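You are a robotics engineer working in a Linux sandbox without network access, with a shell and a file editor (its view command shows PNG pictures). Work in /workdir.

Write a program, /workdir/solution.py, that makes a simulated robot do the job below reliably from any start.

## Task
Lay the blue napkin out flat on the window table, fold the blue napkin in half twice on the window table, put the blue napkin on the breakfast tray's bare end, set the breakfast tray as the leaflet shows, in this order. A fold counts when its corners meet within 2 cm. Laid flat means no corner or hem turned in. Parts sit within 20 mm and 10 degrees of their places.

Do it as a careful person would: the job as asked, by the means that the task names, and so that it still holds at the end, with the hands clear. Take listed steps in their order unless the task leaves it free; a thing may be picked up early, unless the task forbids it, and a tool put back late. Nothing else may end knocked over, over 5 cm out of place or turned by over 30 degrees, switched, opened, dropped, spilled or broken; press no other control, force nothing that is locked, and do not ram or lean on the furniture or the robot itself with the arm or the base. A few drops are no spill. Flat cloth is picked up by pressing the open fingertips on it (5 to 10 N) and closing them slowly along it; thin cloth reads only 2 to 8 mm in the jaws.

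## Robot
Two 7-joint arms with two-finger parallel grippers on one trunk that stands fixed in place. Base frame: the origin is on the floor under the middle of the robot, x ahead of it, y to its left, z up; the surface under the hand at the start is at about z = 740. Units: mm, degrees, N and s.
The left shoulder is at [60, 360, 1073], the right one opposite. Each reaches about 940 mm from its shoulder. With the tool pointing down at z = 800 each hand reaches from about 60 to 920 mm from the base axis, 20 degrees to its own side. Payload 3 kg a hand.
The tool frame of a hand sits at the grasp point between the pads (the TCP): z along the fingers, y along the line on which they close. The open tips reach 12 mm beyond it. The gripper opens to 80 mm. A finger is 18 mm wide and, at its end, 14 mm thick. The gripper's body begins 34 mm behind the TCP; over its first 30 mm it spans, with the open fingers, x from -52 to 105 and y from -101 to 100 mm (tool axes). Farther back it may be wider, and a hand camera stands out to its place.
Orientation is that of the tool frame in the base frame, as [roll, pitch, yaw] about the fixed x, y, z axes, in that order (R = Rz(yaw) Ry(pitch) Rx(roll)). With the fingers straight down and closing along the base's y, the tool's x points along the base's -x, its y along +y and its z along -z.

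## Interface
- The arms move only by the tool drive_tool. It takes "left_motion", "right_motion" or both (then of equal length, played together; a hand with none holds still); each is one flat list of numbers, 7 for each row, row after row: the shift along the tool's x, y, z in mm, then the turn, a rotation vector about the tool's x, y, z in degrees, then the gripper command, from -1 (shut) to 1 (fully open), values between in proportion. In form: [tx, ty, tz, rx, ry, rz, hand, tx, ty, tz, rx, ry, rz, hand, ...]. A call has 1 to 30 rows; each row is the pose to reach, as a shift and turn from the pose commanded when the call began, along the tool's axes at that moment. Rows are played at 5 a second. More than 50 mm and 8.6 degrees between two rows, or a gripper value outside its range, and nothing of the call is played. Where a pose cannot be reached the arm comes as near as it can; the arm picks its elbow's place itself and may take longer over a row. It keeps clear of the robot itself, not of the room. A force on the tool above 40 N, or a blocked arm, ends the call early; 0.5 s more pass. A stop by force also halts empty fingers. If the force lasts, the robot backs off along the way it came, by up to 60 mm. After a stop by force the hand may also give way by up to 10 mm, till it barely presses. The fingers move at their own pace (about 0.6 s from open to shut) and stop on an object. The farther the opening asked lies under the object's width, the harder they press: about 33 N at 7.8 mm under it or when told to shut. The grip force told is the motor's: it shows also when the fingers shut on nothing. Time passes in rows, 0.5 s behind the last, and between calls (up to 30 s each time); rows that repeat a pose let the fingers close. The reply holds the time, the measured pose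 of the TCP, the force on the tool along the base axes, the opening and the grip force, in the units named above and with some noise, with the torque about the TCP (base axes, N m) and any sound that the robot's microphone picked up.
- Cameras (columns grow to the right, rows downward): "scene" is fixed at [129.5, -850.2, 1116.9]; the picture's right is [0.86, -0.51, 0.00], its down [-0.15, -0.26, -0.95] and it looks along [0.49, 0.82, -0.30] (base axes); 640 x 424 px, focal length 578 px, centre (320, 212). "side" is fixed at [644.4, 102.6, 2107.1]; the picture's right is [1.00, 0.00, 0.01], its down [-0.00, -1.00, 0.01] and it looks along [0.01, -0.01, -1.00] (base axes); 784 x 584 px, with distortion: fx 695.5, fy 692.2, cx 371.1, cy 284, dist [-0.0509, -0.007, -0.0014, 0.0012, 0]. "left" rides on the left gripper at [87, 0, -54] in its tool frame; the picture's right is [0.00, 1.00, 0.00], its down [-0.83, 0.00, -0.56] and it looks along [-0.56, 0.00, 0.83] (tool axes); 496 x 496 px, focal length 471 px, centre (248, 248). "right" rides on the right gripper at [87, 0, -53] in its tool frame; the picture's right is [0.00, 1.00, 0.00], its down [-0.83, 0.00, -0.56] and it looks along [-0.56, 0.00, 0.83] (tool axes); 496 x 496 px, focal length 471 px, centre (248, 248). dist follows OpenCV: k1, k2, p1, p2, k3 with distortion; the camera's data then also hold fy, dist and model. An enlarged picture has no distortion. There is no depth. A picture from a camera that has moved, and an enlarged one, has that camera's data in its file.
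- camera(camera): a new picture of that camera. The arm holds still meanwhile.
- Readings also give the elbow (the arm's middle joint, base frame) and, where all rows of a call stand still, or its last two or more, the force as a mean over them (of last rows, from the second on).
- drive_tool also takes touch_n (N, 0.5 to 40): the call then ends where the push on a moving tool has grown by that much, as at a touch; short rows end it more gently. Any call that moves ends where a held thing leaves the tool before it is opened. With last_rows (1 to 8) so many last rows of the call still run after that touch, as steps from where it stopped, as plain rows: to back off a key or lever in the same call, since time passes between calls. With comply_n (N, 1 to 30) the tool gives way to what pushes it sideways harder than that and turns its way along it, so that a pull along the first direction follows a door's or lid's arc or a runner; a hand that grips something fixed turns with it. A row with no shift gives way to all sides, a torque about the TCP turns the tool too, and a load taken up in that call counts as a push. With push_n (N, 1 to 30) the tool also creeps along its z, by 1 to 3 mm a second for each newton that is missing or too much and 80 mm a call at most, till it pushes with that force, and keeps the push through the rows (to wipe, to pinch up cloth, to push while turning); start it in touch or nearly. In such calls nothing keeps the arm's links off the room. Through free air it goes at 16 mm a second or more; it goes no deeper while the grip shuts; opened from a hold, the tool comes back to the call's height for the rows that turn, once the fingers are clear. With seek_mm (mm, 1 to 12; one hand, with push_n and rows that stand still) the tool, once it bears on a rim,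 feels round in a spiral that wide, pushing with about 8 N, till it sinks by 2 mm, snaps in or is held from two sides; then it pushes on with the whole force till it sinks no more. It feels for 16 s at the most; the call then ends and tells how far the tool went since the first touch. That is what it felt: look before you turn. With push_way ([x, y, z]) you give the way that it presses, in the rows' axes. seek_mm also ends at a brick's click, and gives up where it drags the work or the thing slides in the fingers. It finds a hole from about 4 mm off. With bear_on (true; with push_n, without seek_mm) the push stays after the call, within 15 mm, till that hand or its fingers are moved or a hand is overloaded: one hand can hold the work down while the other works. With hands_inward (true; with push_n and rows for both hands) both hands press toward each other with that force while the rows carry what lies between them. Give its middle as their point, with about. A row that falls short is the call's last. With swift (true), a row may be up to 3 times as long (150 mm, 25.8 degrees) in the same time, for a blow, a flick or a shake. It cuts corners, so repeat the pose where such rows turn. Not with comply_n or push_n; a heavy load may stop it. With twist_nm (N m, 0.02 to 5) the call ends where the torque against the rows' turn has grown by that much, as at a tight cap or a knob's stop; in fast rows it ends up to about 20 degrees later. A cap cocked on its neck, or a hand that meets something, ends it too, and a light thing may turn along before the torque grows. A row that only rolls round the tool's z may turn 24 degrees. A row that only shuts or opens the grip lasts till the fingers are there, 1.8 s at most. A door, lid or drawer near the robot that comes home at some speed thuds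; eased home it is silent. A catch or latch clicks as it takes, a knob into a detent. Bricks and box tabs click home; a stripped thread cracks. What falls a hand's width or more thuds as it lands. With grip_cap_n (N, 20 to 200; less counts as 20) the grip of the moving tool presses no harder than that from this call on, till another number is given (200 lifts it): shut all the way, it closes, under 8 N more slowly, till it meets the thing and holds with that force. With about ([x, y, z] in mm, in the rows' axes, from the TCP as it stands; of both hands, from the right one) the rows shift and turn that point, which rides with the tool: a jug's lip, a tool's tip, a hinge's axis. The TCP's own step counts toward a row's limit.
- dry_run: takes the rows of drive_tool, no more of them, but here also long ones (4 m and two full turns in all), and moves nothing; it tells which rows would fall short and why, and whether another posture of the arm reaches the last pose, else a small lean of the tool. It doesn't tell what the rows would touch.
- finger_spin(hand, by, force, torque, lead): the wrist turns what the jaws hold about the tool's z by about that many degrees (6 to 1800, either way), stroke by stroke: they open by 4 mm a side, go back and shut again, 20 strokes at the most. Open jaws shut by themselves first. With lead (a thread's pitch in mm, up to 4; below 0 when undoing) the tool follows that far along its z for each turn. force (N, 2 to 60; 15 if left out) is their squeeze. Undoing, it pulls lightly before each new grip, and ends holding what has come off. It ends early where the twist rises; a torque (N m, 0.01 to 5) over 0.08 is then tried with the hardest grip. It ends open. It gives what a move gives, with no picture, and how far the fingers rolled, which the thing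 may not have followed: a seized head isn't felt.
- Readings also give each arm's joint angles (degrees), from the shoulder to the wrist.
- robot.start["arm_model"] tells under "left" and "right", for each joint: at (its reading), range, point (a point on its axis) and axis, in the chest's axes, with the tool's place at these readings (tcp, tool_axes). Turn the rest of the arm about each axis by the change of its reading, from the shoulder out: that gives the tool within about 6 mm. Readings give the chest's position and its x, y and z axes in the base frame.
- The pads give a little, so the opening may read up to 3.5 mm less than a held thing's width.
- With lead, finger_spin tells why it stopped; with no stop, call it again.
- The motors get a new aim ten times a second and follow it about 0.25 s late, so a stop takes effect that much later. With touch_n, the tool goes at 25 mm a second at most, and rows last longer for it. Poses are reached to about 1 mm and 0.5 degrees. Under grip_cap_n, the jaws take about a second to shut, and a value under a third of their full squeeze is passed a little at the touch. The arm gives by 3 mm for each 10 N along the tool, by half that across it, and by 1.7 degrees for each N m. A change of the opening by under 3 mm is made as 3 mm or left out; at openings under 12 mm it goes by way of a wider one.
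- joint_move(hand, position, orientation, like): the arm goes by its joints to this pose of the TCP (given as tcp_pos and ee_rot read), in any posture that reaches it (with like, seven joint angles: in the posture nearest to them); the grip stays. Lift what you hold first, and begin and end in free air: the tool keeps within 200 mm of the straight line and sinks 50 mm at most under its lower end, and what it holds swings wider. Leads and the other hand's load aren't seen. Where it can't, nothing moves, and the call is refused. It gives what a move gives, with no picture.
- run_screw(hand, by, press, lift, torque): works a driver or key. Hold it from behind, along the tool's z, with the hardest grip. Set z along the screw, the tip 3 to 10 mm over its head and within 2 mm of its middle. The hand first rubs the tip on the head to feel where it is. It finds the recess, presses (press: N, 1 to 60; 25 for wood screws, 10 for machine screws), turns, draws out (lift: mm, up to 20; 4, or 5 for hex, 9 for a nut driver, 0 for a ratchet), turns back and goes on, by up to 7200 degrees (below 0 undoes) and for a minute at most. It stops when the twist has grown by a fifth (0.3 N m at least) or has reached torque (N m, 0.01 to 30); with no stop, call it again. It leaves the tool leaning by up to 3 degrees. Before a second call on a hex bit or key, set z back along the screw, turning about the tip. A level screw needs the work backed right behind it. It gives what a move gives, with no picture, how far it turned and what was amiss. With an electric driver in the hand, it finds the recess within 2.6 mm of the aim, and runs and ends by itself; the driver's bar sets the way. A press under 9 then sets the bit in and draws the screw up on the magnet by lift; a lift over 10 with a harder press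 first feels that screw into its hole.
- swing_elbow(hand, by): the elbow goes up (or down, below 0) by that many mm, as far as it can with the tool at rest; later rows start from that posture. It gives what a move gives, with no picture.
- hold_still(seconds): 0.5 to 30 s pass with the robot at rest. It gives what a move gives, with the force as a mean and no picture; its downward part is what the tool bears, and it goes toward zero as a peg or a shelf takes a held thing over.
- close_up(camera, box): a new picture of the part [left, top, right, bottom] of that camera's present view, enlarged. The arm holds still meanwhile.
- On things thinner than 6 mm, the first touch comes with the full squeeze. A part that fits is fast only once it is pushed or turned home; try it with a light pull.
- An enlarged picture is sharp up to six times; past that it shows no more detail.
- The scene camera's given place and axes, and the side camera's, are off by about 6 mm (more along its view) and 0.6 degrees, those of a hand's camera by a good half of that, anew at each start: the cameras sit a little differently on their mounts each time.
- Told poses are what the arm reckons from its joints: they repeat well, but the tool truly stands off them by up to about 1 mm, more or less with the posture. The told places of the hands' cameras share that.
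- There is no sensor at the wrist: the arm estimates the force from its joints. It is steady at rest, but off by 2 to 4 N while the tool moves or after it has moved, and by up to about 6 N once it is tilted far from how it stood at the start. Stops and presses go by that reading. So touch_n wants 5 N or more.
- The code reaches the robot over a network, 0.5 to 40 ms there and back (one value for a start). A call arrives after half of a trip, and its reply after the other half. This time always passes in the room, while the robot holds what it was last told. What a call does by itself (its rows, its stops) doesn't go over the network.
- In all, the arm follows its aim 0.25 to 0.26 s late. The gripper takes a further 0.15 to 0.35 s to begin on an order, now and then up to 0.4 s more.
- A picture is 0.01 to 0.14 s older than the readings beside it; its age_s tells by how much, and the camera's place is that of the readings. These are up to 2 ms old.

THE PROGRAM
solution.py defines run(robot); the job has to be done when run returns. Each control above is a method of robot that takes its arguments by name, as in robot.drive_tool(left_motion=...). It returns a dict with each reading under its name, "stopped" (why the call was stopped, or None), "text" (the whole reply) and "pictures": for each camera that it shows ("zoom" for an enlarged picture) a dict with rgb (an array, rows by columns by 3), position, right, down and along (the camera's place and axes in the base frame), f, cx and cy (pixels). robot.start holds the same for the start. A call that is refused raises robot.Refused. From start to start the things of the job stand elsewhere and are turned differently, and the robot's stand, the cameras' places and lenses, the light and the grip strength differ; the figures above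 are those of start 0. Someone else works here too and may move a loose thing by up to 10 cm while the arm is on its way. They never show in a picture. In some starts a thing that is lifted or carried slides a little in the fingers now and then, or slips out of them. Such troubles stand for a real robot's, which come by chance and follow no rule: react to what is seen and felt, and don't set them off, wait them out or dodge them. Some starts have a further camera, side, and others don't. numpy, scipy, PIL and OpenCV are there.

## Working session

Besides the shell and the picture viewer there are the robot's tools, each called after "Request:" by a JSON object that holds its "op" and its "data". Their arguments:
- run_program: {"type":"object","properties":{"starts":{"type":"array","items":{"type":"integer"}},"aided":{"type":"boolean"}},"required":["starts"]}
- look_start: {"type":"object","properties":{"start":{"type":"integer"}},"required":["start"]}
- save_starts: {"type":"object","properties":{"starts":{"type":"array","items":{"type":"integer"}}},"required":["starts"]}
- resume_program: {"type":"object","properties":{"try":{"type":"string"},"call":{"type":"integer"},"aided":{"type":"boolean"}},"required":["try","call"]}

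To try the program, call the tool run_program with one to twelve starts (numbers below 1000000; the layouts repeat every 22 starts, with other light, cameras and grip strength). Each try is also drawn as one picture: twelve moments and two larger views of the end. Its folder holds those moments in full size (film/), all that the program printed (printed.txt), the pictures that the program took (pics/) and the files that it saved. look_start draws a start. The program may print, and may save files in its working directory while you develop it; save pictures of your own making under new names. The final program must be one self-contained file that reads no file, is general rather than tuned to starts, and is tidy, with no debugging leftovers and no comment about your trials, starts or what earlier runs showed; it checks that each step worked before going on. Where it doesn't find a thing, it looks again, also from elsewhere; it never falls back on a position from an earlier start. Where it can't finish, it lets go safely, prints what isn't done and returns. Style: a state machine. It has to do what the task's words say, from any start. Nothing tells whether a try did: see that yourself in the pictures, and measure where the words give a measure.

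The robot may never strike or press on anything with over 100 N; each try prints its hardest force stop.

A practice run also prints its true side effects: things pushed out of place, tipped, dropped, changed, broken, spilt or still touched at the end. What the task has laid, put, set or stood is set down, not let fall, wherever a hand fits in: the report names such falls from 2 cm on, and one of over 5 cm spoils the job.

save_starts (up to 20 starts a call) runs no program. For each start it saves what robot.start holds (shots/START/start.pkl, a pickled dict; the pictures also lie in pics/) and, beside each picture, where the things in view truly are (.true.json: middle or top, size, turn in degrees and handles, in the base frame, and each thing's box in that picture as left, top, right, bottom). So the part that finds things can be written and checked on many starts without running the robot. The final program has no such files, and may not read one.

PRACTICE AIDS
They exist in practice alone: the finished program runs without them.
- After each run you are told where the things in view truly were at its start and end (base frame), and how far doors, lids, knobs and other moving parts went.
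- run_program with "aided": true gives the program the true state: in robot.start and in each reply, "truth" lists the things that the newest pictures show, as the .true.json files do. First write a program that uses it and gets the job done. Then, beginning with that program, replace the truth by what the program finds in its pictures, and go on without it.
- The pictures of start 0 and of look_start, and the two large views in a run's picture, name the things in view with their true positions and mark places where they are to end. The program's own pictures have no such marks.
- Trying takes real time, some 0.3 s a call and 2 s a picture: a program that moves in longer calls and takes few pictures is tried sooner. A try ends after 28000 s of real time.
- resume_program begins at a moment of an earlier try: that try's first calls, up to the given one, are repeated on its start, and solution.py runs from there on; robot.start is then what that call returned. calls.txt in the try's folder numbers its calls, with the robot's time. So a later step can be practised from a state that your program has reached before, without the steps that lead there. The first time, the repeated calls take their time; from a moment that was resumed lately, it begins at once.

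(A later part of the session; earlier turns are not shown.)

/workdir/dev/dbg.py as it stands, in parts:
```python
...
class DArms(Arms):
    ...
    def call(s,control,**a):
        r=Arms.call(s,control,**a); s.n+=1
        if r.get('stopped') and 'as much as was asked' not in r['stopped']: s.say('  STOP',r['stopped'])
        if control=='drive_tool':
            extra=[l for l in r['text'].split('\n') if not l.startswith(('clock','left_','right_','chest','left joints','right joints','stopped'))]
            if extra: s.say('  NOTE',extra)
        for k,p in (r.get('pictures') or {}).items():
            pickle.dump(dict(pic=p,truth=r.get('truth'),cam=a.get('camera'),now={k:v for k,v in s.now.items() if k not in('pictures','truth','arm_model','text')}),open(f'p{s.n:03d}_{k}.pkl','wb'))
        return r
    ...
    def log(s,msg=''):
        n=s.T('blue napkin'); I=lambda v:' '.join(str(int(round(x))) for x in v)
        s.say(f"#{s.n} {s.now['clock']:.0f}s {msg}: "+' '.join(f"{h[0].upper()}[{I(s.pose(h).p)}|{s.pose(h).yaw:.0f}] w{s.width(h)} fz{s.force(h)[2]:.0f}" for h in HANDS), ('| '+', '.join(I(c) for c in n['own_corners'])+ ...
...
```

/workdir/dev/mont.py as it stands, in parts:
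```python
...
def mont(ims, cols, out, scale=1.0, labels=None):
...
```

Request:
{"op": "run_program", "data": {"starts": [0,1,2,3,4,5,6,7,8,9,10,11], "aided": true}}

```text
start 0: the program ran to its end; ended at 65 s after 27 calls; force stops 0; side effects: none; picture: runs/008_start0/film.png
truly, at the start (base frame, mm): blue napkin middle [757.0, 113.0, 761.0], its own corners [[747.0, 140.0, 741.0], [803.0, 209.0, 749.0], [728.0, 68.0, 749.0], [687.0, 24.0, 741.0]], 17% lying open; window table top [925.0, 100.0, 740.0], turned -90.0 degrees; breakfast tray's bare end top [673.0, 425.0, 747.0], turned -90.0 degrees; coffee bowl middle [762.0, -184.0, 782.0], turned -92.0 degrees; egg cup middle [777.0, -312.0, 773.0], turned -56.0 degrees; butter pot middle [586.0, -90.0, 760.0], turned 93.0 degrees; boiled egg middle [709.0, -278.0, 780.0], turned -92.0 degrees; butter pot lid middle [637.0, -249.0, 767.0], turned 59.0 degrees; crockery board middle [706.0, -217.0, 751.0], turned -92.0 degrees; breakfast tray middle [745.0, 425.0, 750.0], turned -90.0 degrees
truly, at the end (base frame, mm): blue napkin middle [651.0, 156.0, 748.0], its own corners [[638.0, 77.0, 746.0], [660.0, 94.0, 741.0], [538.0, 82.0, 741.0], [634.0, 174.0, 741.0]], 37% lying open; window table top [925.0, 100.0, 740.0], turned -90.0 degrees; breakfast tray's bare end top [673.0, 425.0, 747.0], turned -90.0 degrees; coffee bowl middle [762.0, -184.0, 782.0], turned -92.0 degrees; egg cup middle [777.0, -312.0, 773.0], turned -56.0 degrees; butter pot middle [586.0, -90.0, 760.0], turned 93.0 degrees; boiled egg middle [709.0, -278.0, 780.0], turned -92.0 degrees; butter pot lid middle [637.0, -249.0, 767.0], turned 59.0 degrees; crockery board middle [706.0, -217.0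, 751.0], turned -92.0 degrees; breakfast tray middle [745.0, 425.0, 750.0], turned -90.0 degrees

start 1: the program ran to its end; ended at 79 s after 38 calls; force stops 2, the hardest at 40 N; side effects: none; picture: runs/008_start1/film.png
truly, at the start (base frame, mm): blue napkin middle [705.0, 59.0, 760.0], its own corners [[712.0, 94.0, 741.0], [781.0, 141.0, 746.0], [658.0, 7.0, 751.0], [604.0, 1.0, 752.0]], 21% lying open; window table top [925.0, 50.0, 740.0], turned -90.0 degrees; breakfast tray's bare end top [673.0, 375.0, 747.0], turned -90.0 degrees; coffee bowl middle [765.0, -225.0, 782.0], turned -90.0 degrees; egg cup middle [561.0, -219.0, 761.0], turned 165.0 degrees; butter pot middle [663.0, -400.0, 760.0], turned -74.0 degrees; boiled egg middle [715.0, -320.0, 780.0], turned -90.0 degrees; butter pot lid middle [632.0, -305.0, 767.0], turned -90.0 degrees; breakfast tray middle [745.0, 375.0, 750.0], turned -90.0 degrees; crockery board middle [710.0, -260.0, 751.0], turned -90.0 degrees
truly, at the end (base frame, mm): blue napkin middle [752.0, 73.0, 749.0], its own corners [[607.0, 130.0, 741.0], [690.0, 254.0, 770.0], [763.0, 14.0, 741.0], [796.0, -121.0, 746.0]], 43% lying open; window table top [925.0, 50.0, 740.0], turned -90.0 degrees; breakfast tray's bare end top [673.0, 375.0, 747.0], turned -90.0 degrees; coffee bowl middle [765.0, -225.0, 782.0], turned -90.0 degrees; egg cup middle [561.0, -219.0, 761.0], turned 165.0 degrees; butter pot middle [663.0, -400.0, 760.0], turned -74.0 degrees; boiled egg middle [715.0, -320.0, 780.0], turned -90.0 degrees; butter pot lid middle [632.0, -305.0, 767.0], turned -90.0 degrees; breakfast tray middle [745.0, 375.0, 750.0], turned -90.0 degrees; breakfast leaflet middle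 [1076.0, 49.0, 873.0], turned -99.0 degrees; crockery board middle [710.0, -260.0, 751.0], turned -90.0 degrees

start 2: the program ran to its end; ended at 113 s after 48 calls; force stops 1, the hardest at 40 N; side effects: none; picture: runs/008_start2/film.png
truly, at the start (base frame, mm): blue napkin middle [734.0, -50.0, 761.0], its own corners [[727.0, -28.0, 741.0], [821.0, 9.0, 746.0], [679.0, -101.0, 744.0], [627.0, -83.0, 742.0]], 20% lying open; window table top [925.0, -50.0, 740.0], turned -90.0 degrees; breakfast tray's bare end top [673.0, 275.0, 747.0], turned -90.0 degrees; coffee bowl middle [765.0, -325.0, 782.0], turned -90.0 degrees; egg cup middle [823.0, -480.0, 767.0], turned -172.0 degrees; butter pot middle [653.0, -498.0, 760.0], turned 151.0 degrees; boiled egg middle [715.0, -420.0, 780.0], turned -90.0 degrees; butter pot lid middle [632.0, -405.0, 767.0], turned -90.0 degrees; breakfast tray middle [745.0, 275.0, 750.0], turned -90.0 degrees; crockery board middle [710.0, -360.0, 751.0], turned -90.0 degrees
truly, at the end (base frame, mm): blue napkin middle [728.0, -32.0, 748.0], its own corners [[558.0, -8.0, 741.0], [652.0, 69.0, 768.0], [824.0, -68.0, 742.0], [790.0, -213.0, 758.0]], 49% lying open; window table top [925.0, -50.0, 740.0], turned -90.0 degrees; breakfast tray's bare end top [673.0, 275.0, 747.0], turned -90.0 degrees; coffee bowl middle [765.0, -325.0, 782.0], turned -90.0 degrees; egg cup middle [823.0, -480.0, 767.0], turned -172.0 degrees; butter pot middle [653.0, -498.0, 760.0], turned 151.0 degrees; boiled egg middle [715.0, -420.0, 780.0], turned -90.0 degrees; butter pot lid middle [632.0, -405.0, 767.0], turned -90.0 degrees; crockery board middle [710.0, -360.0, 751.0], turned -90.0 degrees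; breakfast tray middle [745.0, 275.0, 750.0], turned -90.0 degrees

start 3: the program ran to its end; ended at 149 s after 70 calls; force stops 2, the hardest at 40 N; side effects: none; picture: runs/008_start3/film.png
truly, at the start (base frame, mm): blue napkin middle [755.0, 51.0, 759.0], its own corners [[747.0, 77.0, 741.0], [790.0, 158.0, 750.0], [720.0, -1.0, 754.0], [667.0, -19.0, 744.0]], 21% lying open; window table top [925.0, 50.0, 740.0], turned -90.0 degrees; breakfast tray's bare end top [673.0, 375.0, 747.0], turned -90.0 degrees; coffee bowl middle [765.0, -225.0, 782.0], turned -90.0 degrees; egg cup middle [709.0, -388.0, 761.0], turned -170.0 degrees; butter pot middle [791.0, -401.0, 760.0], turned 121.0 degrees; boiled egg middle [715.0, -320.0, 780.0], turned -90.0 degrees; butter pot lid middle [624.0, -277.0, 767.0], turned 116.0 degrees; breakfast tray middle [745.0, 375.0, 750.0], turned -90.0 degrees
truly, at the end (base frame, mm): blue napkin middle [750.0, 81.0, 745.0], its own corners [[567.0, 102.0, 741.0], [788.0, -130.0, 747.0], [719.0, 42.0, 741.0], [715.0, 191.0, 746.0]], 60% lying open; window table top [925.0, 50.0, 740.0], turned -90.0 degrees; breakfast tray's bare end top [673.0, 375.0, 747.0], turned -90.0 degrees; coffee bowl middle [765.0, -225.0, 782.0], turned -90.0 degrees; egg cup middle [709.0, -388.0, 761.0], turned -170.0 degrees; butter pot middle [791.0, -401.0, 760.0], turned 121.0 degrees; boiled egg middle [715.0, -320.0, 780.0], turned -90.0 degrees; butter pot lid middle [624.0, -277.0, 767.0], turned 116.0 degrees; breakfast tray middle [745.0, 375.0, 750.0], turned -90.0 degrees; crockery board middle [710.0, -260.0, 751.0], turned -90.0 degrees

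start 4: the program ran to its end; ended at 135 s after 59 calls; force stops 2, the hardest at 40 N; side effects: none; picture: runs/008_start4/film.png
truly, at the start (base frame, mm): blue napkin middle [776.0, 142.0, 758.0], its own corners [[773.0, 172.0, 741.0], [819.0, 248.0, 751.0], [734.0, 66.0, 741.0], [690.0, 76.0, 746.0]], 20% lying open; window table top [925.0, 150.0, 740.0], turned -90.0 degrees; breakfast tray's bare end top [673.0, 475.0, 747.0], turned -90.0 degrees; coffee bowl middle [778.0, -135.0, 782.0], turned -87.0 degrees; egg cup middle [732.0, -297.0, 761.0], turned 7.0 degrees; butter pot middle [588.0, -52.0, 760.0], turned -170.0 degrees; boiled egg middle [734.0, -233.0, 780.0], turned -87.0 degrees; butter pot lid middle [677.0, -149.0, 767.0], turned 56.0 degrees; crockery board middle [725.0, -173.0, 751.0], turned -87.0 degrees; breakfast tray middle [745.0, 475.0, 750.0], turned -90.0 degrees
truly, at the end (base frame, mm): blue napkin middle [772.0, 170.0, 751.0], its own corners [[747.0, 43.0, 741.0], [634.0, 179.0, 741.0], [668.0, 280.0, 763.0], [895.0, 112.0, 742.0]], 40% lying open; window table top [925.0, 150.0, 740.0], turned -90.0 degrees; breakfast tray's bare end top [673.0, 475.0, 747.0], turned -90.0 degrees; coffee bowl middle [778.0, -135.0, 782.0], turned -87.0 degrees; egg cup middle [732.0, -297.0, 761.0], turned 7.0 degrees; butter pot middle [588.0, -52.0, 760.0], turned -170.0 degrees; boiled egg middle [734.0, -233.0, 780.0], turned -87.0 degrees; butter pot lid middle [677.0, -149.0, 767.0], turned 56.0 degrees; breakfast tray middle [745.0, 475.0, 750.0], turned -90.0 degrees; breakfast leaflet middle [1058.0, 199.0, 873.0], turned -89.0 degrees; crockery board middle [725.0, -173.0, 751.0], turned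 -87.0 degrees

start 5: the program ran to its end; ended at 127 s after 59 calls; force stops 1, the hardest at 40 N; side effects: none; picture: runs/008_start5/film.png
truly, at the start (base frame, mm): blue napkin middle [730.0, 114.0, 760.0], its own corners [[746.0, 153.0, 741.0], [786.0, 193.0, 747.0], [680.0, 57.0, 741.0], [630.0, 59.0, 747.0]], 20% lying open; window table top [925.0, 100.0, 740.0], turned -90.0 degrees; breakfast tray's bare end top [673.0, 425.0, 747.0], turned -90.0 degrees; coffee bowl middle [765.0, -175.0, 782.0], turned -90.0 degrees; egg cup middle [559.0, -136.0, 761.0], turned 29.0 degrees; butter pot middle [707.0, -360.0, 760.0], turned 13.0 degrees; boiled egg middle [715.0, -270.0, 780.0], turned -90.0 degrees; butter pot lid middle [656.0, -180.0, 767.0], turned 155.0 degrees; breakfast tray middle [745.0, 425.0, 750.0], turned -90.0 degrees; crockery board middle [710.0, -210.0, 751.0], turned -90.0 degrees
truly, at the end (base frame, mm): blue napkin middle [650.0, 261.0, 758.0], its own corners [[588.0, 135.0, 761.0], [622.0, 236.0, 753.0], [741.0, 202.0, 741.0], [550.0, 209.0, 741.0]], 22% lying open; window table top [925.0, 100.0, 740.0], turned -90.0 degrees; breakfast tray's bare end top [673.0, 425.0, 747.0], turned -90.0 degrees; coffee bowl middle [765.0, -175.0, 782.0], turned -90.0 degrees; egg cup middle [559.0, -136.0, 761.0], turned 29.0 degrees; butter pot middle [707.0, -360.0, 760.0], turned 13.0 degrees; boiled egg middle [715.0, -270.0, 780.0], turned -90.0 degrees; butter pot lid middle [656.0, -180.0, 767.0], turned 155.0 degrees; crockery board middle [710.0, -210.0, 751.0], turned -90.0 degrees; breakfast tray middle [745.0, 425.0, 750.0], turned -90.0 degrees

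start 6: the program ran to its end; ended at 73 s after 37 calls; force stops 1, the hardest at 40 N; side effects: none; picture: runs/008_start6/film.png
truly, at the start (base frame, mm): blue napkin middle [672.0, 42.0, 758.0], its own corners [[674.0, 65.0, 741.0], [730.0, 140.0, 745.0], [646.0, 11.0, 753.0], [594.0, -47.0, 749.0]], 20% lying open; window table top [925.0, 50.0, 740.0], turned -90.0 degrees; breakfast tray's bare end top [673.0, 375.0, 747.0], turned -90.0 degrees; coffee bowl middle [774.0, -235.0, 782.0], turned -92.0 degrees; egg cup middle [710.0, -396.0, 761.0], turned -57.0 degrees; butter pot middle [799.0, -405.0, 760.0], turned -72.0 degrees; boiled egg middle [721.0, -328.0, 780.0], turned -92.0 degrees; butter pot lid middle [650.0, -239.0, 767.0], turned 141.0 degrees; crockery board middle [718.0, -268.0, 751.0], turned -92.0 degrees; breakfast tray middle [745.0, 375.0, 750.0], turned -90.0 degrees
truly, at the end (base frame, mm): blue napkin middle [770.0, 56.0, 747.0], its own corners [[747.0, 1.0, 741.0], [676.0, 194.0, 743.0], [587.0, 49.0, 744.0], [738.0, -55.0, 742.0]], 51% lying open; window table top [925.0, 50.0, 740.0], turned -90.0 degrees; breakfast tray's bare end top [673.0, 375.0, 747.0], turned -90.0 degrees; coffee bowl middle [774.0, -235.0, 782.0], turned -92.0 degrees; egg cup middle [710.0, -396.0, 761.0], turned -57.0 degrees; butter pot middle [799.0, -405.0, 760.0], turned -72.0 degrees; boiled egg middle [721.0, -328.0, 780.0], turned -92.0 degrees; butter pot lid middle [650.0, -239.0, 767.0], turned 141.0 degrees; crockery board middle [718.0, -268.0, 751.0], turned -92.0 degrees; breakfast tray middle [745.0, 375.0, 750.0], turned -90.0 degrees

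start 7: the program ran to its end; ended at 105 s after 48 calls; force stops 1, the hardest at 40 N; side effects: none; picture: runs/008_start7/film.png
truly, at the start (base frame, mm): blue napkin middle [719.0, 51.0, 758.0], its own corners [[718.0, 83.0, 741.0], [783.0, 136.0, 746.0], [671.0, -26.0, 741.0], [620.0, -3.0, 748.0]], 21% lying open; window table top [925.0, 50.0, 740.0], turned -90.0 degrees; breakfast tray's bare end top [673.0, 375.0, 747.0], turned -90.0 degrees; coffee bowl middle [772.0, -230.0, 782.0], turned -83.0 degrees; egg cup middle [847.0, -376.0, 761.0], turned -125.0 degrees; butter pot middle [565.0, -222.0, 766.0], turned 66.0 degrees; boiled egg middle [772.0, -331.0, 779.0], turned -5.0 degrees; butter pot lid middle [631.0, -315.0, 767.0], turned -88.0 degrees; breakfast tray middle [745.0, 375.0, 750.0], turned -90.0 degrees; crockery board middle [707.0, -267.0, 751.0], turned -88.0 degrees
truly, at the end (base frame, mm): blue napkin middle [652.0, 107.0, 750.0], its own corners [[585.0, 81.0, 745.0], [601.0, 148.0, 766.0], [635.0, 78.0, 741.0], [715.0, 3.0, 753.0]], 37% lying open; window table top [925.0, 50.0, 740.0], turned -90.0 degrees; breakfast tray's bare end top [673.0, 375.0, 747.0], turned -90.0 degrees; coffee bowl middle [772.0, -230.0, 782.0], turned -83.0 degrees; egg cup middle [847.0, -376.0, 761.0], turned -125.0 degrees; butter pot middle [565.0, -222.0, 766.0], turned 66.0 degrees; boiled egg middle [772.0, -331.0, 779.0], turned -5.0 degrees; butter pot lid middle [631.0, -315.0, 767.0], turned -88.0 degrees; crockery board middle [707.0, -267.0, 751.0], turned -88.0 degrees; breakfast tray middle [745.0, 375.0, 750.0], turned -90.0 degrees

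start 8: the program ran to its end; ended at 152 s after 70 calls; force stops 1, the hardest at 40 N; side effects: none; picture: runs/008_start8/film.png
truly, at the start (base frame, mm): blue napkin middle [716.0, 63.0, 760.0], its own corners [[721.0, 94.0, 741.0], [766.0, 163.0, 752.0], [681.0, -27.0, 741.0], [641.0, -21.0, 741.0]], 20% lying open; window table top [925.0, 50.0, 740.0], turned -90.0 degrees; breakfast tray's bare end top [673.0, 375.0, 747.0], turned -90.0 degrees; coffee bowl middle [765.0, -225.0, 782.0], turned -90.0 degrees; egg cup middle [844.0, -319.0, 768.0], turned -14.0 degrees; butter pot middle [609.0, -215.0, 772.0], turned 31.0 degrees; boiled egg middle [715.0, -320.0, 780.0], turned -90.0 degrees; butter pot lid middle [632.0, -305.0, 767.0], turned -90.0 degrees; crockery board middle [710.0, -260.0, 751.0], turned -90.0 degrees; breakfast tray middle [745.0, 375.0, 750.0], turned -90.0 degrees
truly, at the end (base frame, mm): blue napkin middle [676.0, 150.0, 752.0], its own corners [[655.0, 240.0, 752.0], [633.0, 24.0, 749.0], [696.0, 34.0, 741.0], [667.0, 189.0, 740.0]], 27% lying open; window table top [925.0, 50.0, 740.0], turned -90.0 degrees; breakfast tray's bare end top [674.0, 387.0, 747.0], turned -90.0 degrees; coffee bowl middle [765.0, -225.0, 782.0], turned -90.0 degrees; egg cup middle [844.0, -319.0, 768.0], turned -14.0 degrees; butter pot middle [609.0, -215.0, 772.0], turned 31.0 degrees; boiled egg middle [715.0, -320.0, 780.0], turned -90.0 degrees; butter pot lid middle [632.0, -305.0, 767.0], turned -90.0 degrees; crockery board middle [710.0, -260.0, 751.0], turned -90.0 degrees; breakfast tray middle [746.0, 386.0, 750.0], turned -90.0 degrees

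start 9: the program ran to its end; ended at 96 s after 39 calls; force stops 0; side effects: none; picture: runs/008_start9/film.png
truly, at the start (base frame, mm): blue napkin middle [684.0, 140.0, 760.0], its own corners [[674.0, 174.0, 741.0], [752.0, 217.0, 742.0], [643.0, 74.0, 741.0], [596.0, 64.0, 750.0]], 20% lying open; window table top [925.0, 150.0, 740.0], turned -90.0 degrees; breakfast tray's bare end top [673.0, 475.0, 747.0], turned -90.0 degrees; coffee bowl middle [765.0, -125.0, 782.0], turned -90.0 degrees; egg cup middle [768.0, -319.0, 761.0], turned -17.0 degrees; butter pot middle [624.0, -300.0, 760.0], turned 30.0 degrees; boiled egg middle [715.0, -220.0, 780.0], turned -90.0 degrees; butter pot lid middle [615.0, -132.0, 767.0], turned 123.0 degrees; crockery board middle [710.0, -160.0, 751.0], turned -90.0 degrees; breakfast tray middle [745.0, 475.0, 750.0], turned -90.0 degrees
truly, at the end (base frame, mm): blue napkin middle [635.0, 270.0, 754.0], its own corners [[642.0, 319.0, 741.0], [640.0, 78.0, 741.0], [646.0, 284.0, 750.0], [701.0, 256.0, 777.0]], 37% lying open; window table top [925.0, 150.0, 740.0], turned -90.0 degrees; breakfast tray's bare end top [673.0, 475.0, 747.0], turned -90.0 degrees; coffee bowl middle [765.0, -125.0, 782.0], turned -90.0 degrees; egg cup middle [768.0, -319.0, 761.0], turned -17.0 degrees; butter pot middle [624.0, -300.0, 760.0], turned 30.0 degrees; boiled egg middle [715.0, -220.0, 780.0], turned -90.0 degrees; butter pot lid middle [615.0, -132.0, 767.0], turned 123.0 degrees; crockery board middle [710.0, -160.0, 751.0], turned -90.0 degrees; breakfast tray middle [745.0, 475.0, 750.0], turned -90.0 degrees

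start 10: the program ran to its end; ended at 84 s after 39 calls; force stops 0; side effects: none; picture: runs/008_start10/film.png
truly, at the start (base frame, mm): blue napkin middle [746.0, 95.0, 759.0], its own corners [[741.0, 127.0, 741.0], [785.0, 195.0, 752.0], [724.0, 35.0, 741.0], [676.0, 9.0, 741.0]], 20% lying open; window table top [925.0, 100.0, 740.0], turned -90.0 degrees; breakfast tray's bare end top [673.0, 425.0, 747.0], turned -90.0 degrees; coffee bowl middle [765.0, -175.0, 782.0], turned -90.0 degrees; egg cup middle [766.0, -341.0, 761.0], turned 29.0 degrees; butter pot middle [552.0, -203.0, 760.0], turned 63.0 degrees; boiled egg middle [715.0, -270.0, 780.0], turned -90.0 degrees; butter pot lid middle [632.0, -255.0, 767.0], turned -90.0 degrees; breakfast tray middle [745.0, 425.0, 750.0], turned -90.0 degrees
truly, at the end (base frame, mm): blue napkin middle [636.0, 186.0, 749.0], its own corners [[676.0, 3.0, 741.0], [568.0, 48.0, 744.0], [693.0, 309.0, 761.0], [665.0, 198.0, 742.0]], 41% lying open; window table top [925.0, 100.0, 740.0], turned -90.0 degrees; breakfast tray's bare end top [673.0, 425.0, 747.0], turned -90.0 degrees; coffee bowl middle [765.0, -175.0, 782.0], turned -90.0 degrees; egg cup middle [766.0, -341.0, 761.0], turned 29.0 degrees; butter pot middle [552.0, -203.0, 760.0], turned 63.0 degrees; boiled egg middle [715.0, -270.0, 780.0], turned -90.0 degrees; butter pot lid middle [632.0, -255.0, 767.0], turned -90.0 degrees; crockery board middle [710.0, -210.0, 751.0], turned -90.0 degrees; breakfast tray middle [745.0, 425.0, 750.0], turned -90.0 degrees

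start 11: the program ran to its end; ended at 83 s after 40 calls; force stops 1, the hardest at 40 N; side effects: none; picture: runs/008_start11/film.png
truly, at the start (base frame, mm): blue napkin middle [676.0, 100.0, 760.0], its own corners [[670.0, 132.0, 741.0], [707.0, 206.0, 748.0], [666.0, 22.0, 741.0], [593.0, 22.0, 743.0]], 21% lying open; window table top [925.0, 100.0, 740.0], turned -90.0 degrees; breakfast tray's bare end top [673.0, 425.0, 747.0], turned -90.0 degrees; coffee bowl middle [765.0, -175.0, 782.0], turned -90.0 degrees; egg cup middle [685.0, -358.0, 761.0], turned -110.0 degrees; butter pot middle [545.0, -193.0, 760.0], turned -151.0 degrees; boiled egg middle [715.0, -270.0, 780.0], turned -90.0 degrees; butter pot lid middle [642.0, -263.0, 767.0], turned -139.0 degrees; crockery board middle [710.0, -210.0, 751.0], turned -90.0 degrees
truly, at the end (base frame, mm): blue napkin middle [742.0, 113.0, 747.0], its own corners [[597.0, 204.0, 741.0], [752.0, -86.0, 745.0], [725.0, 30.0, 741.0], [618.0, 213.0, 762.0]], 45% lying open; window table top [925.0, 100.0, 740.0], turned -90.0 degrees; breakfast tray's bare end top [673.0, 425.0, 747.0], turned -90.0 degrees; coffee bowl middle [765.0, -175.0, 782.0], turned -90.0 degrees; egg cup middle [685.0, -358.0, 761.0], turned -110.0 degrees; butter pot middle [545.0, -193.0, 760.0], turned -151.0 degrees; boiled egg middle [715.0, -270.0, 780.0], turned -90.0 degrees; butter pot lid middle [642.0, -263.0, 767.0], turned -139.0 degrees; breakfast tray middle [745.0, 425.0, 750.0], turned -90.0 degrees; crockery board middle [710.0, -210.0, 751.0], turned -90.0 degrees
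```

```bash
cd /workdir; for d in runs/008*; do echo "== $d"; grep -E "variant|FAILED|LOST|len seen|^tip|anchor is|^X|RESULT|STOP|NOTE" $d/log.txt | sed -E 's/L\[.*fz-?[0-9]+ \|/|/' | cut -c1-150 | tr '\n' ';'; echo; done
```

```text
== runs/008_start0
variant 1 y0 100.0;len seen 370.0 true 432.9000000000001;tip [714.  31.] angle 149 span 339;anchor is off corner by 21;#15 36s PINCH FAILED: | 644 83 753, 663 96 741, 554 91 742, 660 325 868 open 0.4;LOST hem pinch;#25 60s PINCH FAILED: | 638 77 746, 660 94 741, 538 82 742, 634 174 741 open 0.37;LOST anchor pinch;
== runs/008_start1
variant 1 y0 50.0;#6 15s PINCH FAILED: | 715 98 741, 775 157 744, 658 7 751, 604 0 750 open 0.21;LOST anchor pinch;len seen 418.0 true 432.9000000000001;tip [601. -15.] angle 113 span 370;anchor is off corner by 19;X [616. 132.] 96;  NOTE ['right hand out of reach, approached as far as the arm can: row 8 (row 8: the arm would meet the other arm; short by 16.0 mm and 5.0 degrees)';#34 72s PINCH FAILED: | 608 130 741, 775 248 842, 762 14 741, 796 -121 746 open 0.42;LOST X pinch;  STOP stopped in row 4 (right hand): the force on the tool passed its limit at 40 N (the readings are from after the stop) (hand on the other arm); t;  NOTE ['left hand out of reach, approached as far as the arm can: row 4 (row 4: the arm would meet the other arm; short by 18.0 mm and 2.0 degrees)',;  NOTE ['stops so far: 1, the hardest at 40 N'];  STOP stopped in row 2 (right hand): the force on the tool passed its limit at 40 N (the readings are from after the stop); the commanded pose is now;  NOTE ['stops so far: 2, the hardest at 40 N'];  NOTE ['stops so far: 2, the hardest at 40 N'];
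== runs/008_start10
variant 0 y0 100.0;len seen 430.0 true 436.79999999999995;tip [678.  22.] angle 103 span 395;anchor is off corner by 28;#15 28s PINCH FAILED: | 644 299 742, 627 385 877, 644 141 744, 689 20 742 open 0.39;LOST hem pinch;  NOTE ['left hand out of reach, approached as far as the arm can: row 5 (row 5: the arm would meet the other arm; short by 24.0 mm and 4.0 degrees)'];len seen 348.0 true 369.79999999999995;tip [679.  14.] angle 74 span 329;anchor is off corner by 81;#37 78s PINCH FAILED: | 676 3 741, 568 48 744, 693 309 761, 665 198 742 open 0.41;LOST anchor pinch;
== runs/008_start11
variant 0 y0 100.0;#6 10s PINCH FAILED: | 671 133 741, 697 219 742, 666 21 741, 593 22 744 open 0.22;LOST anchor pinch;len seen 414.0 true 440.0;tip [606.  36.] angle 94 span 366;anchor is off corner by 21;X [599. 203.] 104;  NOTE ['right hand out of reach, approached as far as the arm can: row 6 (row 6: the arm would meet the other arm; short by 16.0 mm and 5.0 degrees)';#34 70s PINCH FAILED: | 597 204 741, 751 -86 745, 725 30 741, 772 281 838 open 0.54;LOST X pinch;  STOP stopped in row 4 (right hand): the force on the tool passed its limit at 40 N (the readings are from after the stop) (hand on the other arm); t;  NOTE ['left hand out of reach, approached as far as the arm can: row 4 (row 4: the arm would meet the other arm; short by 32.0 mm and 5.0 degrees)',;  NOTE ['stops so far: 1, the hardest at 40 N'];  NOTE ['stops so far: 1, the hardest at 40 N'];  NOTE ['stops so far: 1, the hardest at 40 N'];
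== runs/008_start2
variant 0 y0 -50.0;len seen 424.0 true 430.0999999999999;tip [ 621. -103.] angle 81 span 365;anchor is off corner by 19;#15 34s PINCH FAILED: | 708 44 741, 636 -93 741, 583 -18 754, 641 213 885 open 0.31;LOST hem pinch;  NOTE ['left hand out of reach, approached as far as the arm can: row 5 (row 5: the arm would meet the other arm; short by 31.0 mm and 6.0 degrees)'];len seen 442.0 true 403.9000000000001;tip [570. -99.] angle 102 span 383;anchor is off corner by 13;X [560. -12.] 91;#44 103s PINCH FAILED: | 559 -7 741, 777 138 848, 825 -73 741, 790 -213 759 open 0.58;LOST X pinch;  STOP stopped in row 5 (right hand): the force on the tool passed its limit at 40 N (the readings are from after the stop) (hand on the other arm); t;  NOTE ['stops so far: 1, the hardest at 40 N'];  NOTE ['stops so far: 1, the hardest at 40 N'];  NOTE ['stops so far: 1, the hardest at 40 N'];  NOTE ['stops so far: 1, the hardest at 40 N'];
== runs/008_start3
variant 0 y0 50.0;len seen 432.0 true 432.29999999999995;tip [590.  33.] angle 112 span 344;anchor is off corner by 24;X [599.  81.] 97;#25 57s PINCH FAILED: | 592 82 741, 760 248 838, 729 2 741, 776 12 747 open 0.45;LOST X pinch;  STOP stopped in row 4 (left hand): the force on the tool passed its limit at 40 N (the readings are from after the stop) (hand on the other arm); th;  NOTE ['left hand out of reach, approached as far as the arm can: row 4 (row 4: the arm would meet the other arm; short by 26.0 mm and 3.0 degrees)',;  NOTE ['stops so far: 1, the hardest at 40 N'];  NOTE ['stops so far: 1, the hardest at 40 N'];  NOTE ['stops so far: 1, the hardest at 40 N'];  NOTE ['stops so far: 1, the hardest at 40 N'];  NOTE ['stops so far: 1, the hardest at 40 N'];  NOTE ['stops so far: 1, the hardest at 40 N'];  NOTE ['stops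 so far: 1, the hardest at 40 N'];  NOTE ['stops so far: 1, the hardest at 40 N'];  NOTE ['stops so far: 1, the hardest at 40 N'];len seen 352.0 true 381.29999999999995;  NOTE ['stops so far: 1, the hardest at 40 N'];  NOTE ['stops so far: 1, the hardest at 40 N'];tip [633.  -5.] angle 94 span 304;anchor is off corner by 98;  NOTE ['stops so far: 1, the hardest at 40 N'];  NOTE ['stops so far: 1, the hardest at 40 N'];  NOTE ['stops so far: 1, the hardest at 40 N'];  NOTE ['stops so far: 1, the hardest at 40 N'];  NOTE ['stops so far: 1, the hardest at 40 N'];  NOTE ['stops so far: 1, the hardest at 40 N'];  NOTE ['stops so far: 1, the hardest at 40 N'];  NOTE ['stops so far: 1, the hardest at 40 N'];len seen 420.0 true 425.0;  NOTE ['stops so far: 1, the hardest at 40 N'];  NOTE ['stops so far: 1, the hardest at 40 N'];tip [625. -39.] angle 108 span 394;anchor is off corner by 37;  NOTE ['stops so far: 1, the hardest at 40 N'];  NOTE ['stops so far: 1, the hardest at 40 N'];  NOTE ['stops so far: 1, the hardest at 40 N'];  NOTE ['stops so far: 1, the hardest at 40 N'];  NOTE ['stops so far: 1, the hardest at 40 N'];  NOTE ['stops so far: 1, the hardest at 40 N'];  NOTE ['stops so far: 1, the hardest at 40 N'];  NOTE ['stops so far: 1, the hardest at 40 N'];  NOTE ['stops so far: 1, the hardest at 40 N'];X [577. 102.] 105;  NOTE ['stops so far: 1, the hardest at 40 N'];  NOTE ['stops so far: 1, the hardest at 40 N'];  NOTE ['stops so far: 1, the hardest at 40 N'];  NOTE ['stops so far: 1, the hardest at 40 N'];#66 143s PINCH FAILED: | 567 102 741, 788 -130 747, 719 42 741, 784 218 830 open 0.64;LOST X pinch;  STOP stopped in row 4 (left hand): the force on the tool passed its limit at 40 N (the readings are from after the stop) (hand on the other arm); th;  NOTE ['stops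 so far: 2, the hardest at 40 N'];  NOTE ['stops so far: 2, the hardest at 40 N'];  NOTE ['left hand out of reach, approached as far as the arm can: row 4 (row 4: the arm would meet the other arm; short by 25.0 mm and 4.0 degrees)',;  NOTE ['right hand out of reach, approached as far as the arm can: row 2 (row 2: the arm would meet the other arm; short by 33.0 mm and 0.0 degrees)';
== runs/008_start4
variant 1 y0 150.0;len seen 438.0 true 433.9000000000001;tip [639.  86.] angle 106 span 387;anchor is off corner by 26;X [634. 137.] 89;#25 54s PINCH FAILED: | 798 109 741, 803 21 749, 631 134 741, 743 337 861 open 0.4;LOST X pinch;  NOTE ['left hand out of reach, approached as far as the arm can: row 3 (row 3: the arm would meet the other arm; short by 9.0 mm and 1.0 degrees)'];  NOTE ['left hand out of reach, approached as far as the arm can: row 2 (row 2: the arm would meet the other arm; short by 46.0 mm and 0.0 degrees)'];  NOTE ['right hand out of reach, approached as far as the arm can: row 2 (row 2: the arm would meet the other arm; short by 19.0 mm and 0.0 degrees)';len seen 448.0 true 421.5999999999999;tip [605. 152.] angle 151 span 337;anchor is off corner by 25;X [639. 183.] 106;  NOTE ['right hand out of reach, approached as far as the arm can: row 10 (row 10: the arm would meet the other arm; short by 13.0 mm and 5.0 degrees;#55 127s PINCH FAILED: | 747 42 741, 634 179 741, 793 332 839, 894 111 742 open 0.39;LOST X pinch;  STOP stopped in row 4 (left hand): the force on the tool passed its limit at 40 N (the readings are from after the stop) (hand on the other arm); th;  NOTE ['stops so far: 1, the hardest at 40 N'];  NOTE ['stops so far: 1, the hardest at 40 N'];  STOP stopped in row 3 (right hand): the force on the tool passed its limit at 40 N (the readings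 are from after the stop); the commanded pose is now;  NOTE ['stops so far: 2, the hardest at 40 N'];  NOTE ['stops so far: 2, the hardest at 40 N'];
== runs/008_start5
variant 1 y0 100.0;len seen 424.0 true 450.4000000000001;tip [596. -19.] angle 115 span 427;anchor is off corner by 31;X [630.  90.] 101;#25 55s PINCH FAILED: | 628 103 741, 825 -82 743, 640 74 741, 786 274 842 open 0.4;LOST X pinch;  NOTE ['left hand out of reach, approached as far as the arm can: row 3 (row 3: the arm would meet the other arm; short by 8.0 mm and 1.0 degrees)'];  NOTE ['left hand out of reach, approached as far as the arm can: row 1 (row 1: the arm would meet the other arm; short by 12.0 mm and 0.0 degrees)'];  STOP stopped in row 3 (left hand): the force on the tool passed its limit at 40 N (the readings are from after the stop); the commanded pose is now ;  NOTE ['right hand out of reach, approached as far as the arm can: row 2 (row 2: the arm would meet the other arm; short by 18.0 mm and 0.0 degrees)';  NOTE ['stops so far: 1, the hardest at 40 N'];  NOTE ['stops so far: 1, the hardest at 40 N'];  NOTE ['stops so far: 1, the hardest at 40 N'];  NOTE ['stops so far: 1, the hardest at 40 N'];  NOTE ['stops so far: 1, the hardest at 40 N'];  NOTE ['stops so far: 1, the hardest at 40 N'];len seen 406.0 true 420.29999999999995;  NOTE ['stops so far: 1, the hardest at 40 N'];  NOTE ['stops so far: 1, the hardest at 40 N'];tip [593.  34.] angle 76 span 362;anchor is off corner by 23;  NOTE ['stops so far: 1, the hardest at 40 N'];  NOTE ['stops so far: 1, the hardest at 40 N'];  NOTE ['stops so far: 1, the hardest at 40 N'];  STOP stopped in row 3 (right hand): the held thing left the tool; the commanded pose is now the measured one;  NOTE ['stops so far: 1, the hardest at 40 N'];  NOTE ['stops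 so far: 1, the hardest at 40 N'];  NOTE ['stops so far: 1, the hardest at 40 N'];  NOTE ['stops so far: 1, the hardest at 40 N'];  NOTE ['stops so far: 1, the hardest at 40 N'];  NOTE ['stops so far: 1, the hardest at 40 N'];X [556. 221.] 101;  NOTE ['right hand out of reach, approached as far as the arm can: row 8 (row 8: the arm would meet the other arm; short by 14.0 mm and 6.0 degrees)';  NOTE ['stops so far: 1, the hardest at 40 N'];  NOTE ['stops so far: 1, the hardest at 40 N'];  NOTE ['stops so far: 1, the hardest at 40 N'];  NOTE ['stops so far: 1, the hardest at 40 N'];#55 117s PINCH FAILED: | 588 135 761, 624 236 751, 793 287 859, 552 208 741 open 0.22;LOST X pinch;  NOTE ['left hand out of reach, approached as far as the arm can: row 3 (row 3: the arm would meet the other arm; short by 11.0 mm and 1.0 degrees)',;  NOTE ['stops so far: 1, the hardest at 40 N'];  NOTE ['stops so far: 1, the hardest at 40 N'];  NOTE ['stops so far: 1, the hardest at 40 N'];
== runs/008_start6
variant 0 y0 50.0;#6 9s PINCH FAILED: | 679 73 741, 732 155 741, 647 12 751, 594 -46 752 open 0.21;LOST anchor pinch;len seen 440.0 true 449.5;tip [615. -22.] angle 131 span 397;anchor is off corner by 4;X [586.  49.] 99;#33 65s PINCH FAILED: | 747 1 741, 766 238 862, 587 49 744, 738 -55 742 open 0.54;LOST X pinch;  STOP stopped in row 5 (right hand): the force on the tool passed its limit at 40 N (the readings are from after the stop); the commanded pose is now;  NOTE ['stops so far: 1, the hardest at 40 N'];  NOTE ['stops so far: 1, the hardest at 40 N'];  NOTE ['stops so far: 1, the hardest at 40 N'];  NOTE ['stops so far: 1, the hardest at 40 N'];
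== runs/008_start7
variant 1 y0 50.0;len seen 478.0 true 426.79999999999995;tip [572.   5.] angle 166 span 381;anchor is off corner by 24;X [587.  99.] 103;  NOTE ['right hand out of reach, approached as far as the arm can: row 3 (row 3: the arm would meet the other arm; short by 9.0 mm and 0.0 degrees)'];#25 56s PINCH FAILED: | 583 101 741, 769 245 838, 718 13 741, 794 -107 742 open 0.43;LOST X pinch;  STOP stopped in row 4 (right hand): the force on the tool passed its limit at 40 N (the readings are from after the stop); the commanded pose is now;  NOTE ['left hand out of reach, approached as far as the arm can: row 4 (row 4: the arm would meet the other arm; short by 16.0 mm and 2.0 degrees)',;  NOTE ['stops so far: 1, the hardest at 40 N'];  NOTE ['stops so far: 1, the hardest at 40 N'];  NOTE ['stops so far: 1, the hardest at 40 N'];  NOTE ['stops so far: 1, the hardest at 40 N'];  NOTE ['stops so far: 1, the hardest at 40 N'];  NOTE ['stops so far: 1, the hardest at 40 N'];  NOTE ['stops so far: 1, the hardest at 40 N'];  NOTE ['stops so far: 1, the hardest at 40 N'];  NOTE ['stops so far: 1, the hardest at 40 N'];len seen 334.0 true 396.9000000000001;  NOTE ['stops so far: 1, the hardest at 40 N'];  NOTE ['stops so far: 1, the hardest at 40 N'];tip [691. -41.] angle 162 span 324;anchor is off corner by 4;  NOTE ['stops so far: 1, the hardest at 40 N'];  NOTE ['stops so far: 1, the hardest at 40 N'];  NOTE ['stops so far: 1, the hardest at 40 N'];  NOTE ['stops so far: 1, the hardest at 40 N'];#44 95s PINCH FAILED: | 585 81 745, 644 255 869, 635 78 741, 715 3 754 open 0.38;LOST hem pinch;  NOTE ['stops so far: 1, the hardest at 40 N'];  NOTE ['stops so far: 1, the hardest at 40 N'];  NOTE ['stops so far: 1, the hardest at 40 N'];  NOTE ['stops so far: 1, the hardest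 at 40 N'];
== runs/008_start8
variant 0 y0 50.0;len seen 434.0 true 447.29999999999995;tip [635.  24.] angle 109 span 351;anchor is off corner by 13;X [522. 158.] 122;  NOTE ['right hand out of reach, approached as far as the arm can: row 9 (row 9: the arm would meet the other arm; short by 11.0 mm and 4.0 degrees)';#26 60s PINCH FAILED: | 587 224 742, 759 246 856, 638 231 741, 620 95 749 open 0.29;LOST X pinch;  NOTE ['left hand out of reach, approached as far as the arm can: row 3 (row 3: the arm would meet the other arm; short by 32.0 mm and 4.0 degrees)'];  STOP stopped in row 11 (left hand): the force on the tool passed its limit at 40 N (the readings are from after the stop); the commanded pose is now;  NOTE ['stops so far: 1, the hardest at 40 N'];  NOTE ['stops so far: 1, the hardest at 40 N'];  NOTE ['stops so far: 1, the hardest at 40 N'];  NOTE ['stops so far: 1, the hardest at 40 N'];  NOTE ['stops so far: 1, the hardest at 40 N'];len seen 366.0 true 368.0999999999999;  NOTE ['stops so far: 1, the hardest at 40 N'];  NOTE ['stops so far: 1, the hardest at 40 N'];tip [599.   8.] angle 138 span 307;anchor is off corner by 81;  NOTE ['stops so far: 1, the hardest at 40 N'];  NOTE ['stops so far: 1, the hardest at 40 N'];  NOTE ['stops so far: 1, the hardest at 40 N'];  NOTE ['stops so far: 1, the hardest at 40 N'];  NOTE ['stops so far: 1, the hardest at 40 N'];  NOTE ['stops so far: 1, the hardest at 40 N'];  NOTE ['stops so far: 1, the hardest at 40 N'];  NOTE ['stops so far: 1, the hardest at 40 N'];len seen 410.0 true 449.29999999999995;  NOTE ['stops so far: 1, the hardest at 40 N'];  NOTE ['stops so far: 1, the hardest at 40 N'];tip [570. -11.] angle 96 span 365;anchor is off corner by 50;  NOTE ['stops so far: 1, the hardest at 40 N'];  NOTE ['stops so far: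 1, the hardest at 40 N'];  NOTE ['stops so far: 1, the hardest at 40 N'];  NOTE ['stops so far: 1, the hardest at 40 N'];  NOTE ['stops so far: 1, the hardest at 40 N'];  NOTE ['stops so far: 1, the hardest at 40 N'];  NOTE ['stops so far: 1, the hardest at 40 N'];  NOTE ['stops so far: 1, the hardest at 40 N'];len seen 382.0 true 405.0;  NOTE ['stops so far: 1, the hardest at 40 N'];  NOTE ['stops so far: 1, the hardest at 40 N'];tip [634.  28.] angle 132 span 299;anchor is off corner by 85;  NOTE ['stops so far: 1, the hardest at 40 N'];  NOTE ['stops so far: 1, the hardest at 40 N'];  NOTE ['stops so far: 1, the hardest at 40 N'];LOST no anchor;  NOTE ['stops so far: 1, the hardest at 40 N'];  NOTE ['stops so far: 1, the hardest at 40 N'];
== runs/008_start9
variant 1 y0 150.0;len seen 354.0 true 367.5;tip [625.  80.] angle 124 span 317;anchor is off corner by 16;  STOP stopped in row 23 (right hand): the held thing left the tool; the commanded pose is now the measured one;LOST slipped;len seen 428.0 true 427.0999999999999;tip [629.  74.] angle 103 span 389;anchor is off corner by 18;#35 86s PINCH FAILED: | 636 316 741, 641 78 741, 636 292 758, 660 427 899 open 0.44;LOST hem pinch;  NOTE ['left hand out of reach, approached as far as the arm can: row 5 (row 5: the arm would meet the other arm; short by 12.0 mm and 2.0 degrees)'];
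```

```bash
cd /workdir; sed -i "s/'left joints','right joints','stopped'))/'left joints','right joints','stopped','stops so far'))/" dev/dbg.py; cat > /tmp/t.py <<'E'
import glob,re,cv2,sys,numpy as np
sys.path.insert(0,'/workdir/dev'); from mont import mont
ims=[];labs=[]
for d in sorted(glob.glob('/workdir/runs/008*')):
    L=open(d+'/log.txt').read().split('\n'); var=L[0].split()[1]
    for i,l in enumerate(L):
        if ' pinched:' in l:
            n=int(l.split()[0][1:]); prev=[x for x in L[:i] if x.startswith(('P ','X ','spikes','anchor is'))][-1]; kind=prev.split()[0]
            ok='FAILED' not in L[i+1] and 'FAILED' not in L[i+2]; h='L' if kind in('spikes','anchor') else 'R'
            m=re.search(h+r'\[(\S+) (\S+) (\S+)\|(\S+)\] w(\S+) fz(\S+)',l); x,y,z,yaw,w,fz=map(float,m.groups())
            if kind=='X' and z>760: continue
            if kind=='P' or not ok:
                f=[f for f in sorted(glob.glob(d+'/o*.png')) if int(f[-7:-4])<n][-1]; im=cv2.imread(f); y0=float(L[0].split()[3])
                c=np.array([y-(y0-260),x-522]); u=np.array([np.cos(np.radians(yaw)),-np.sin(np.radians(yaw))]); v=np.array([-u[1],u[0]])
                for sg in(1,-1):
                    q=np.array([c+sg*u*a+v*b for a,b in((16,-9),(30,-9),(30,9),(16,9))]); cv2.polylines(im,[q.astype(np.int32)],True,(0,255,0) if ok else (0,255,255),1)
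                im=cv2.getRectSubPix(im,(150,150),tuple(c.astype(float))); ims.append(cv2.resize(im,None,fx=1.3,fy=1.3)); labs.append(f"{d.split('start')[1]} {kind[0]} {'ok' if ok else 'NO'} w{w} z{z:.0f} f{fz:.0f}")
o=np.argsort([l.split()[2]+l.split()[1] for l in labs],kind='stable')
mont([ims[i] for i in o],8,'/workdir/view/a.png',1,[labs[i] for i in o])
E
python3 /tmp/t.py
```

```text
(no output)
```

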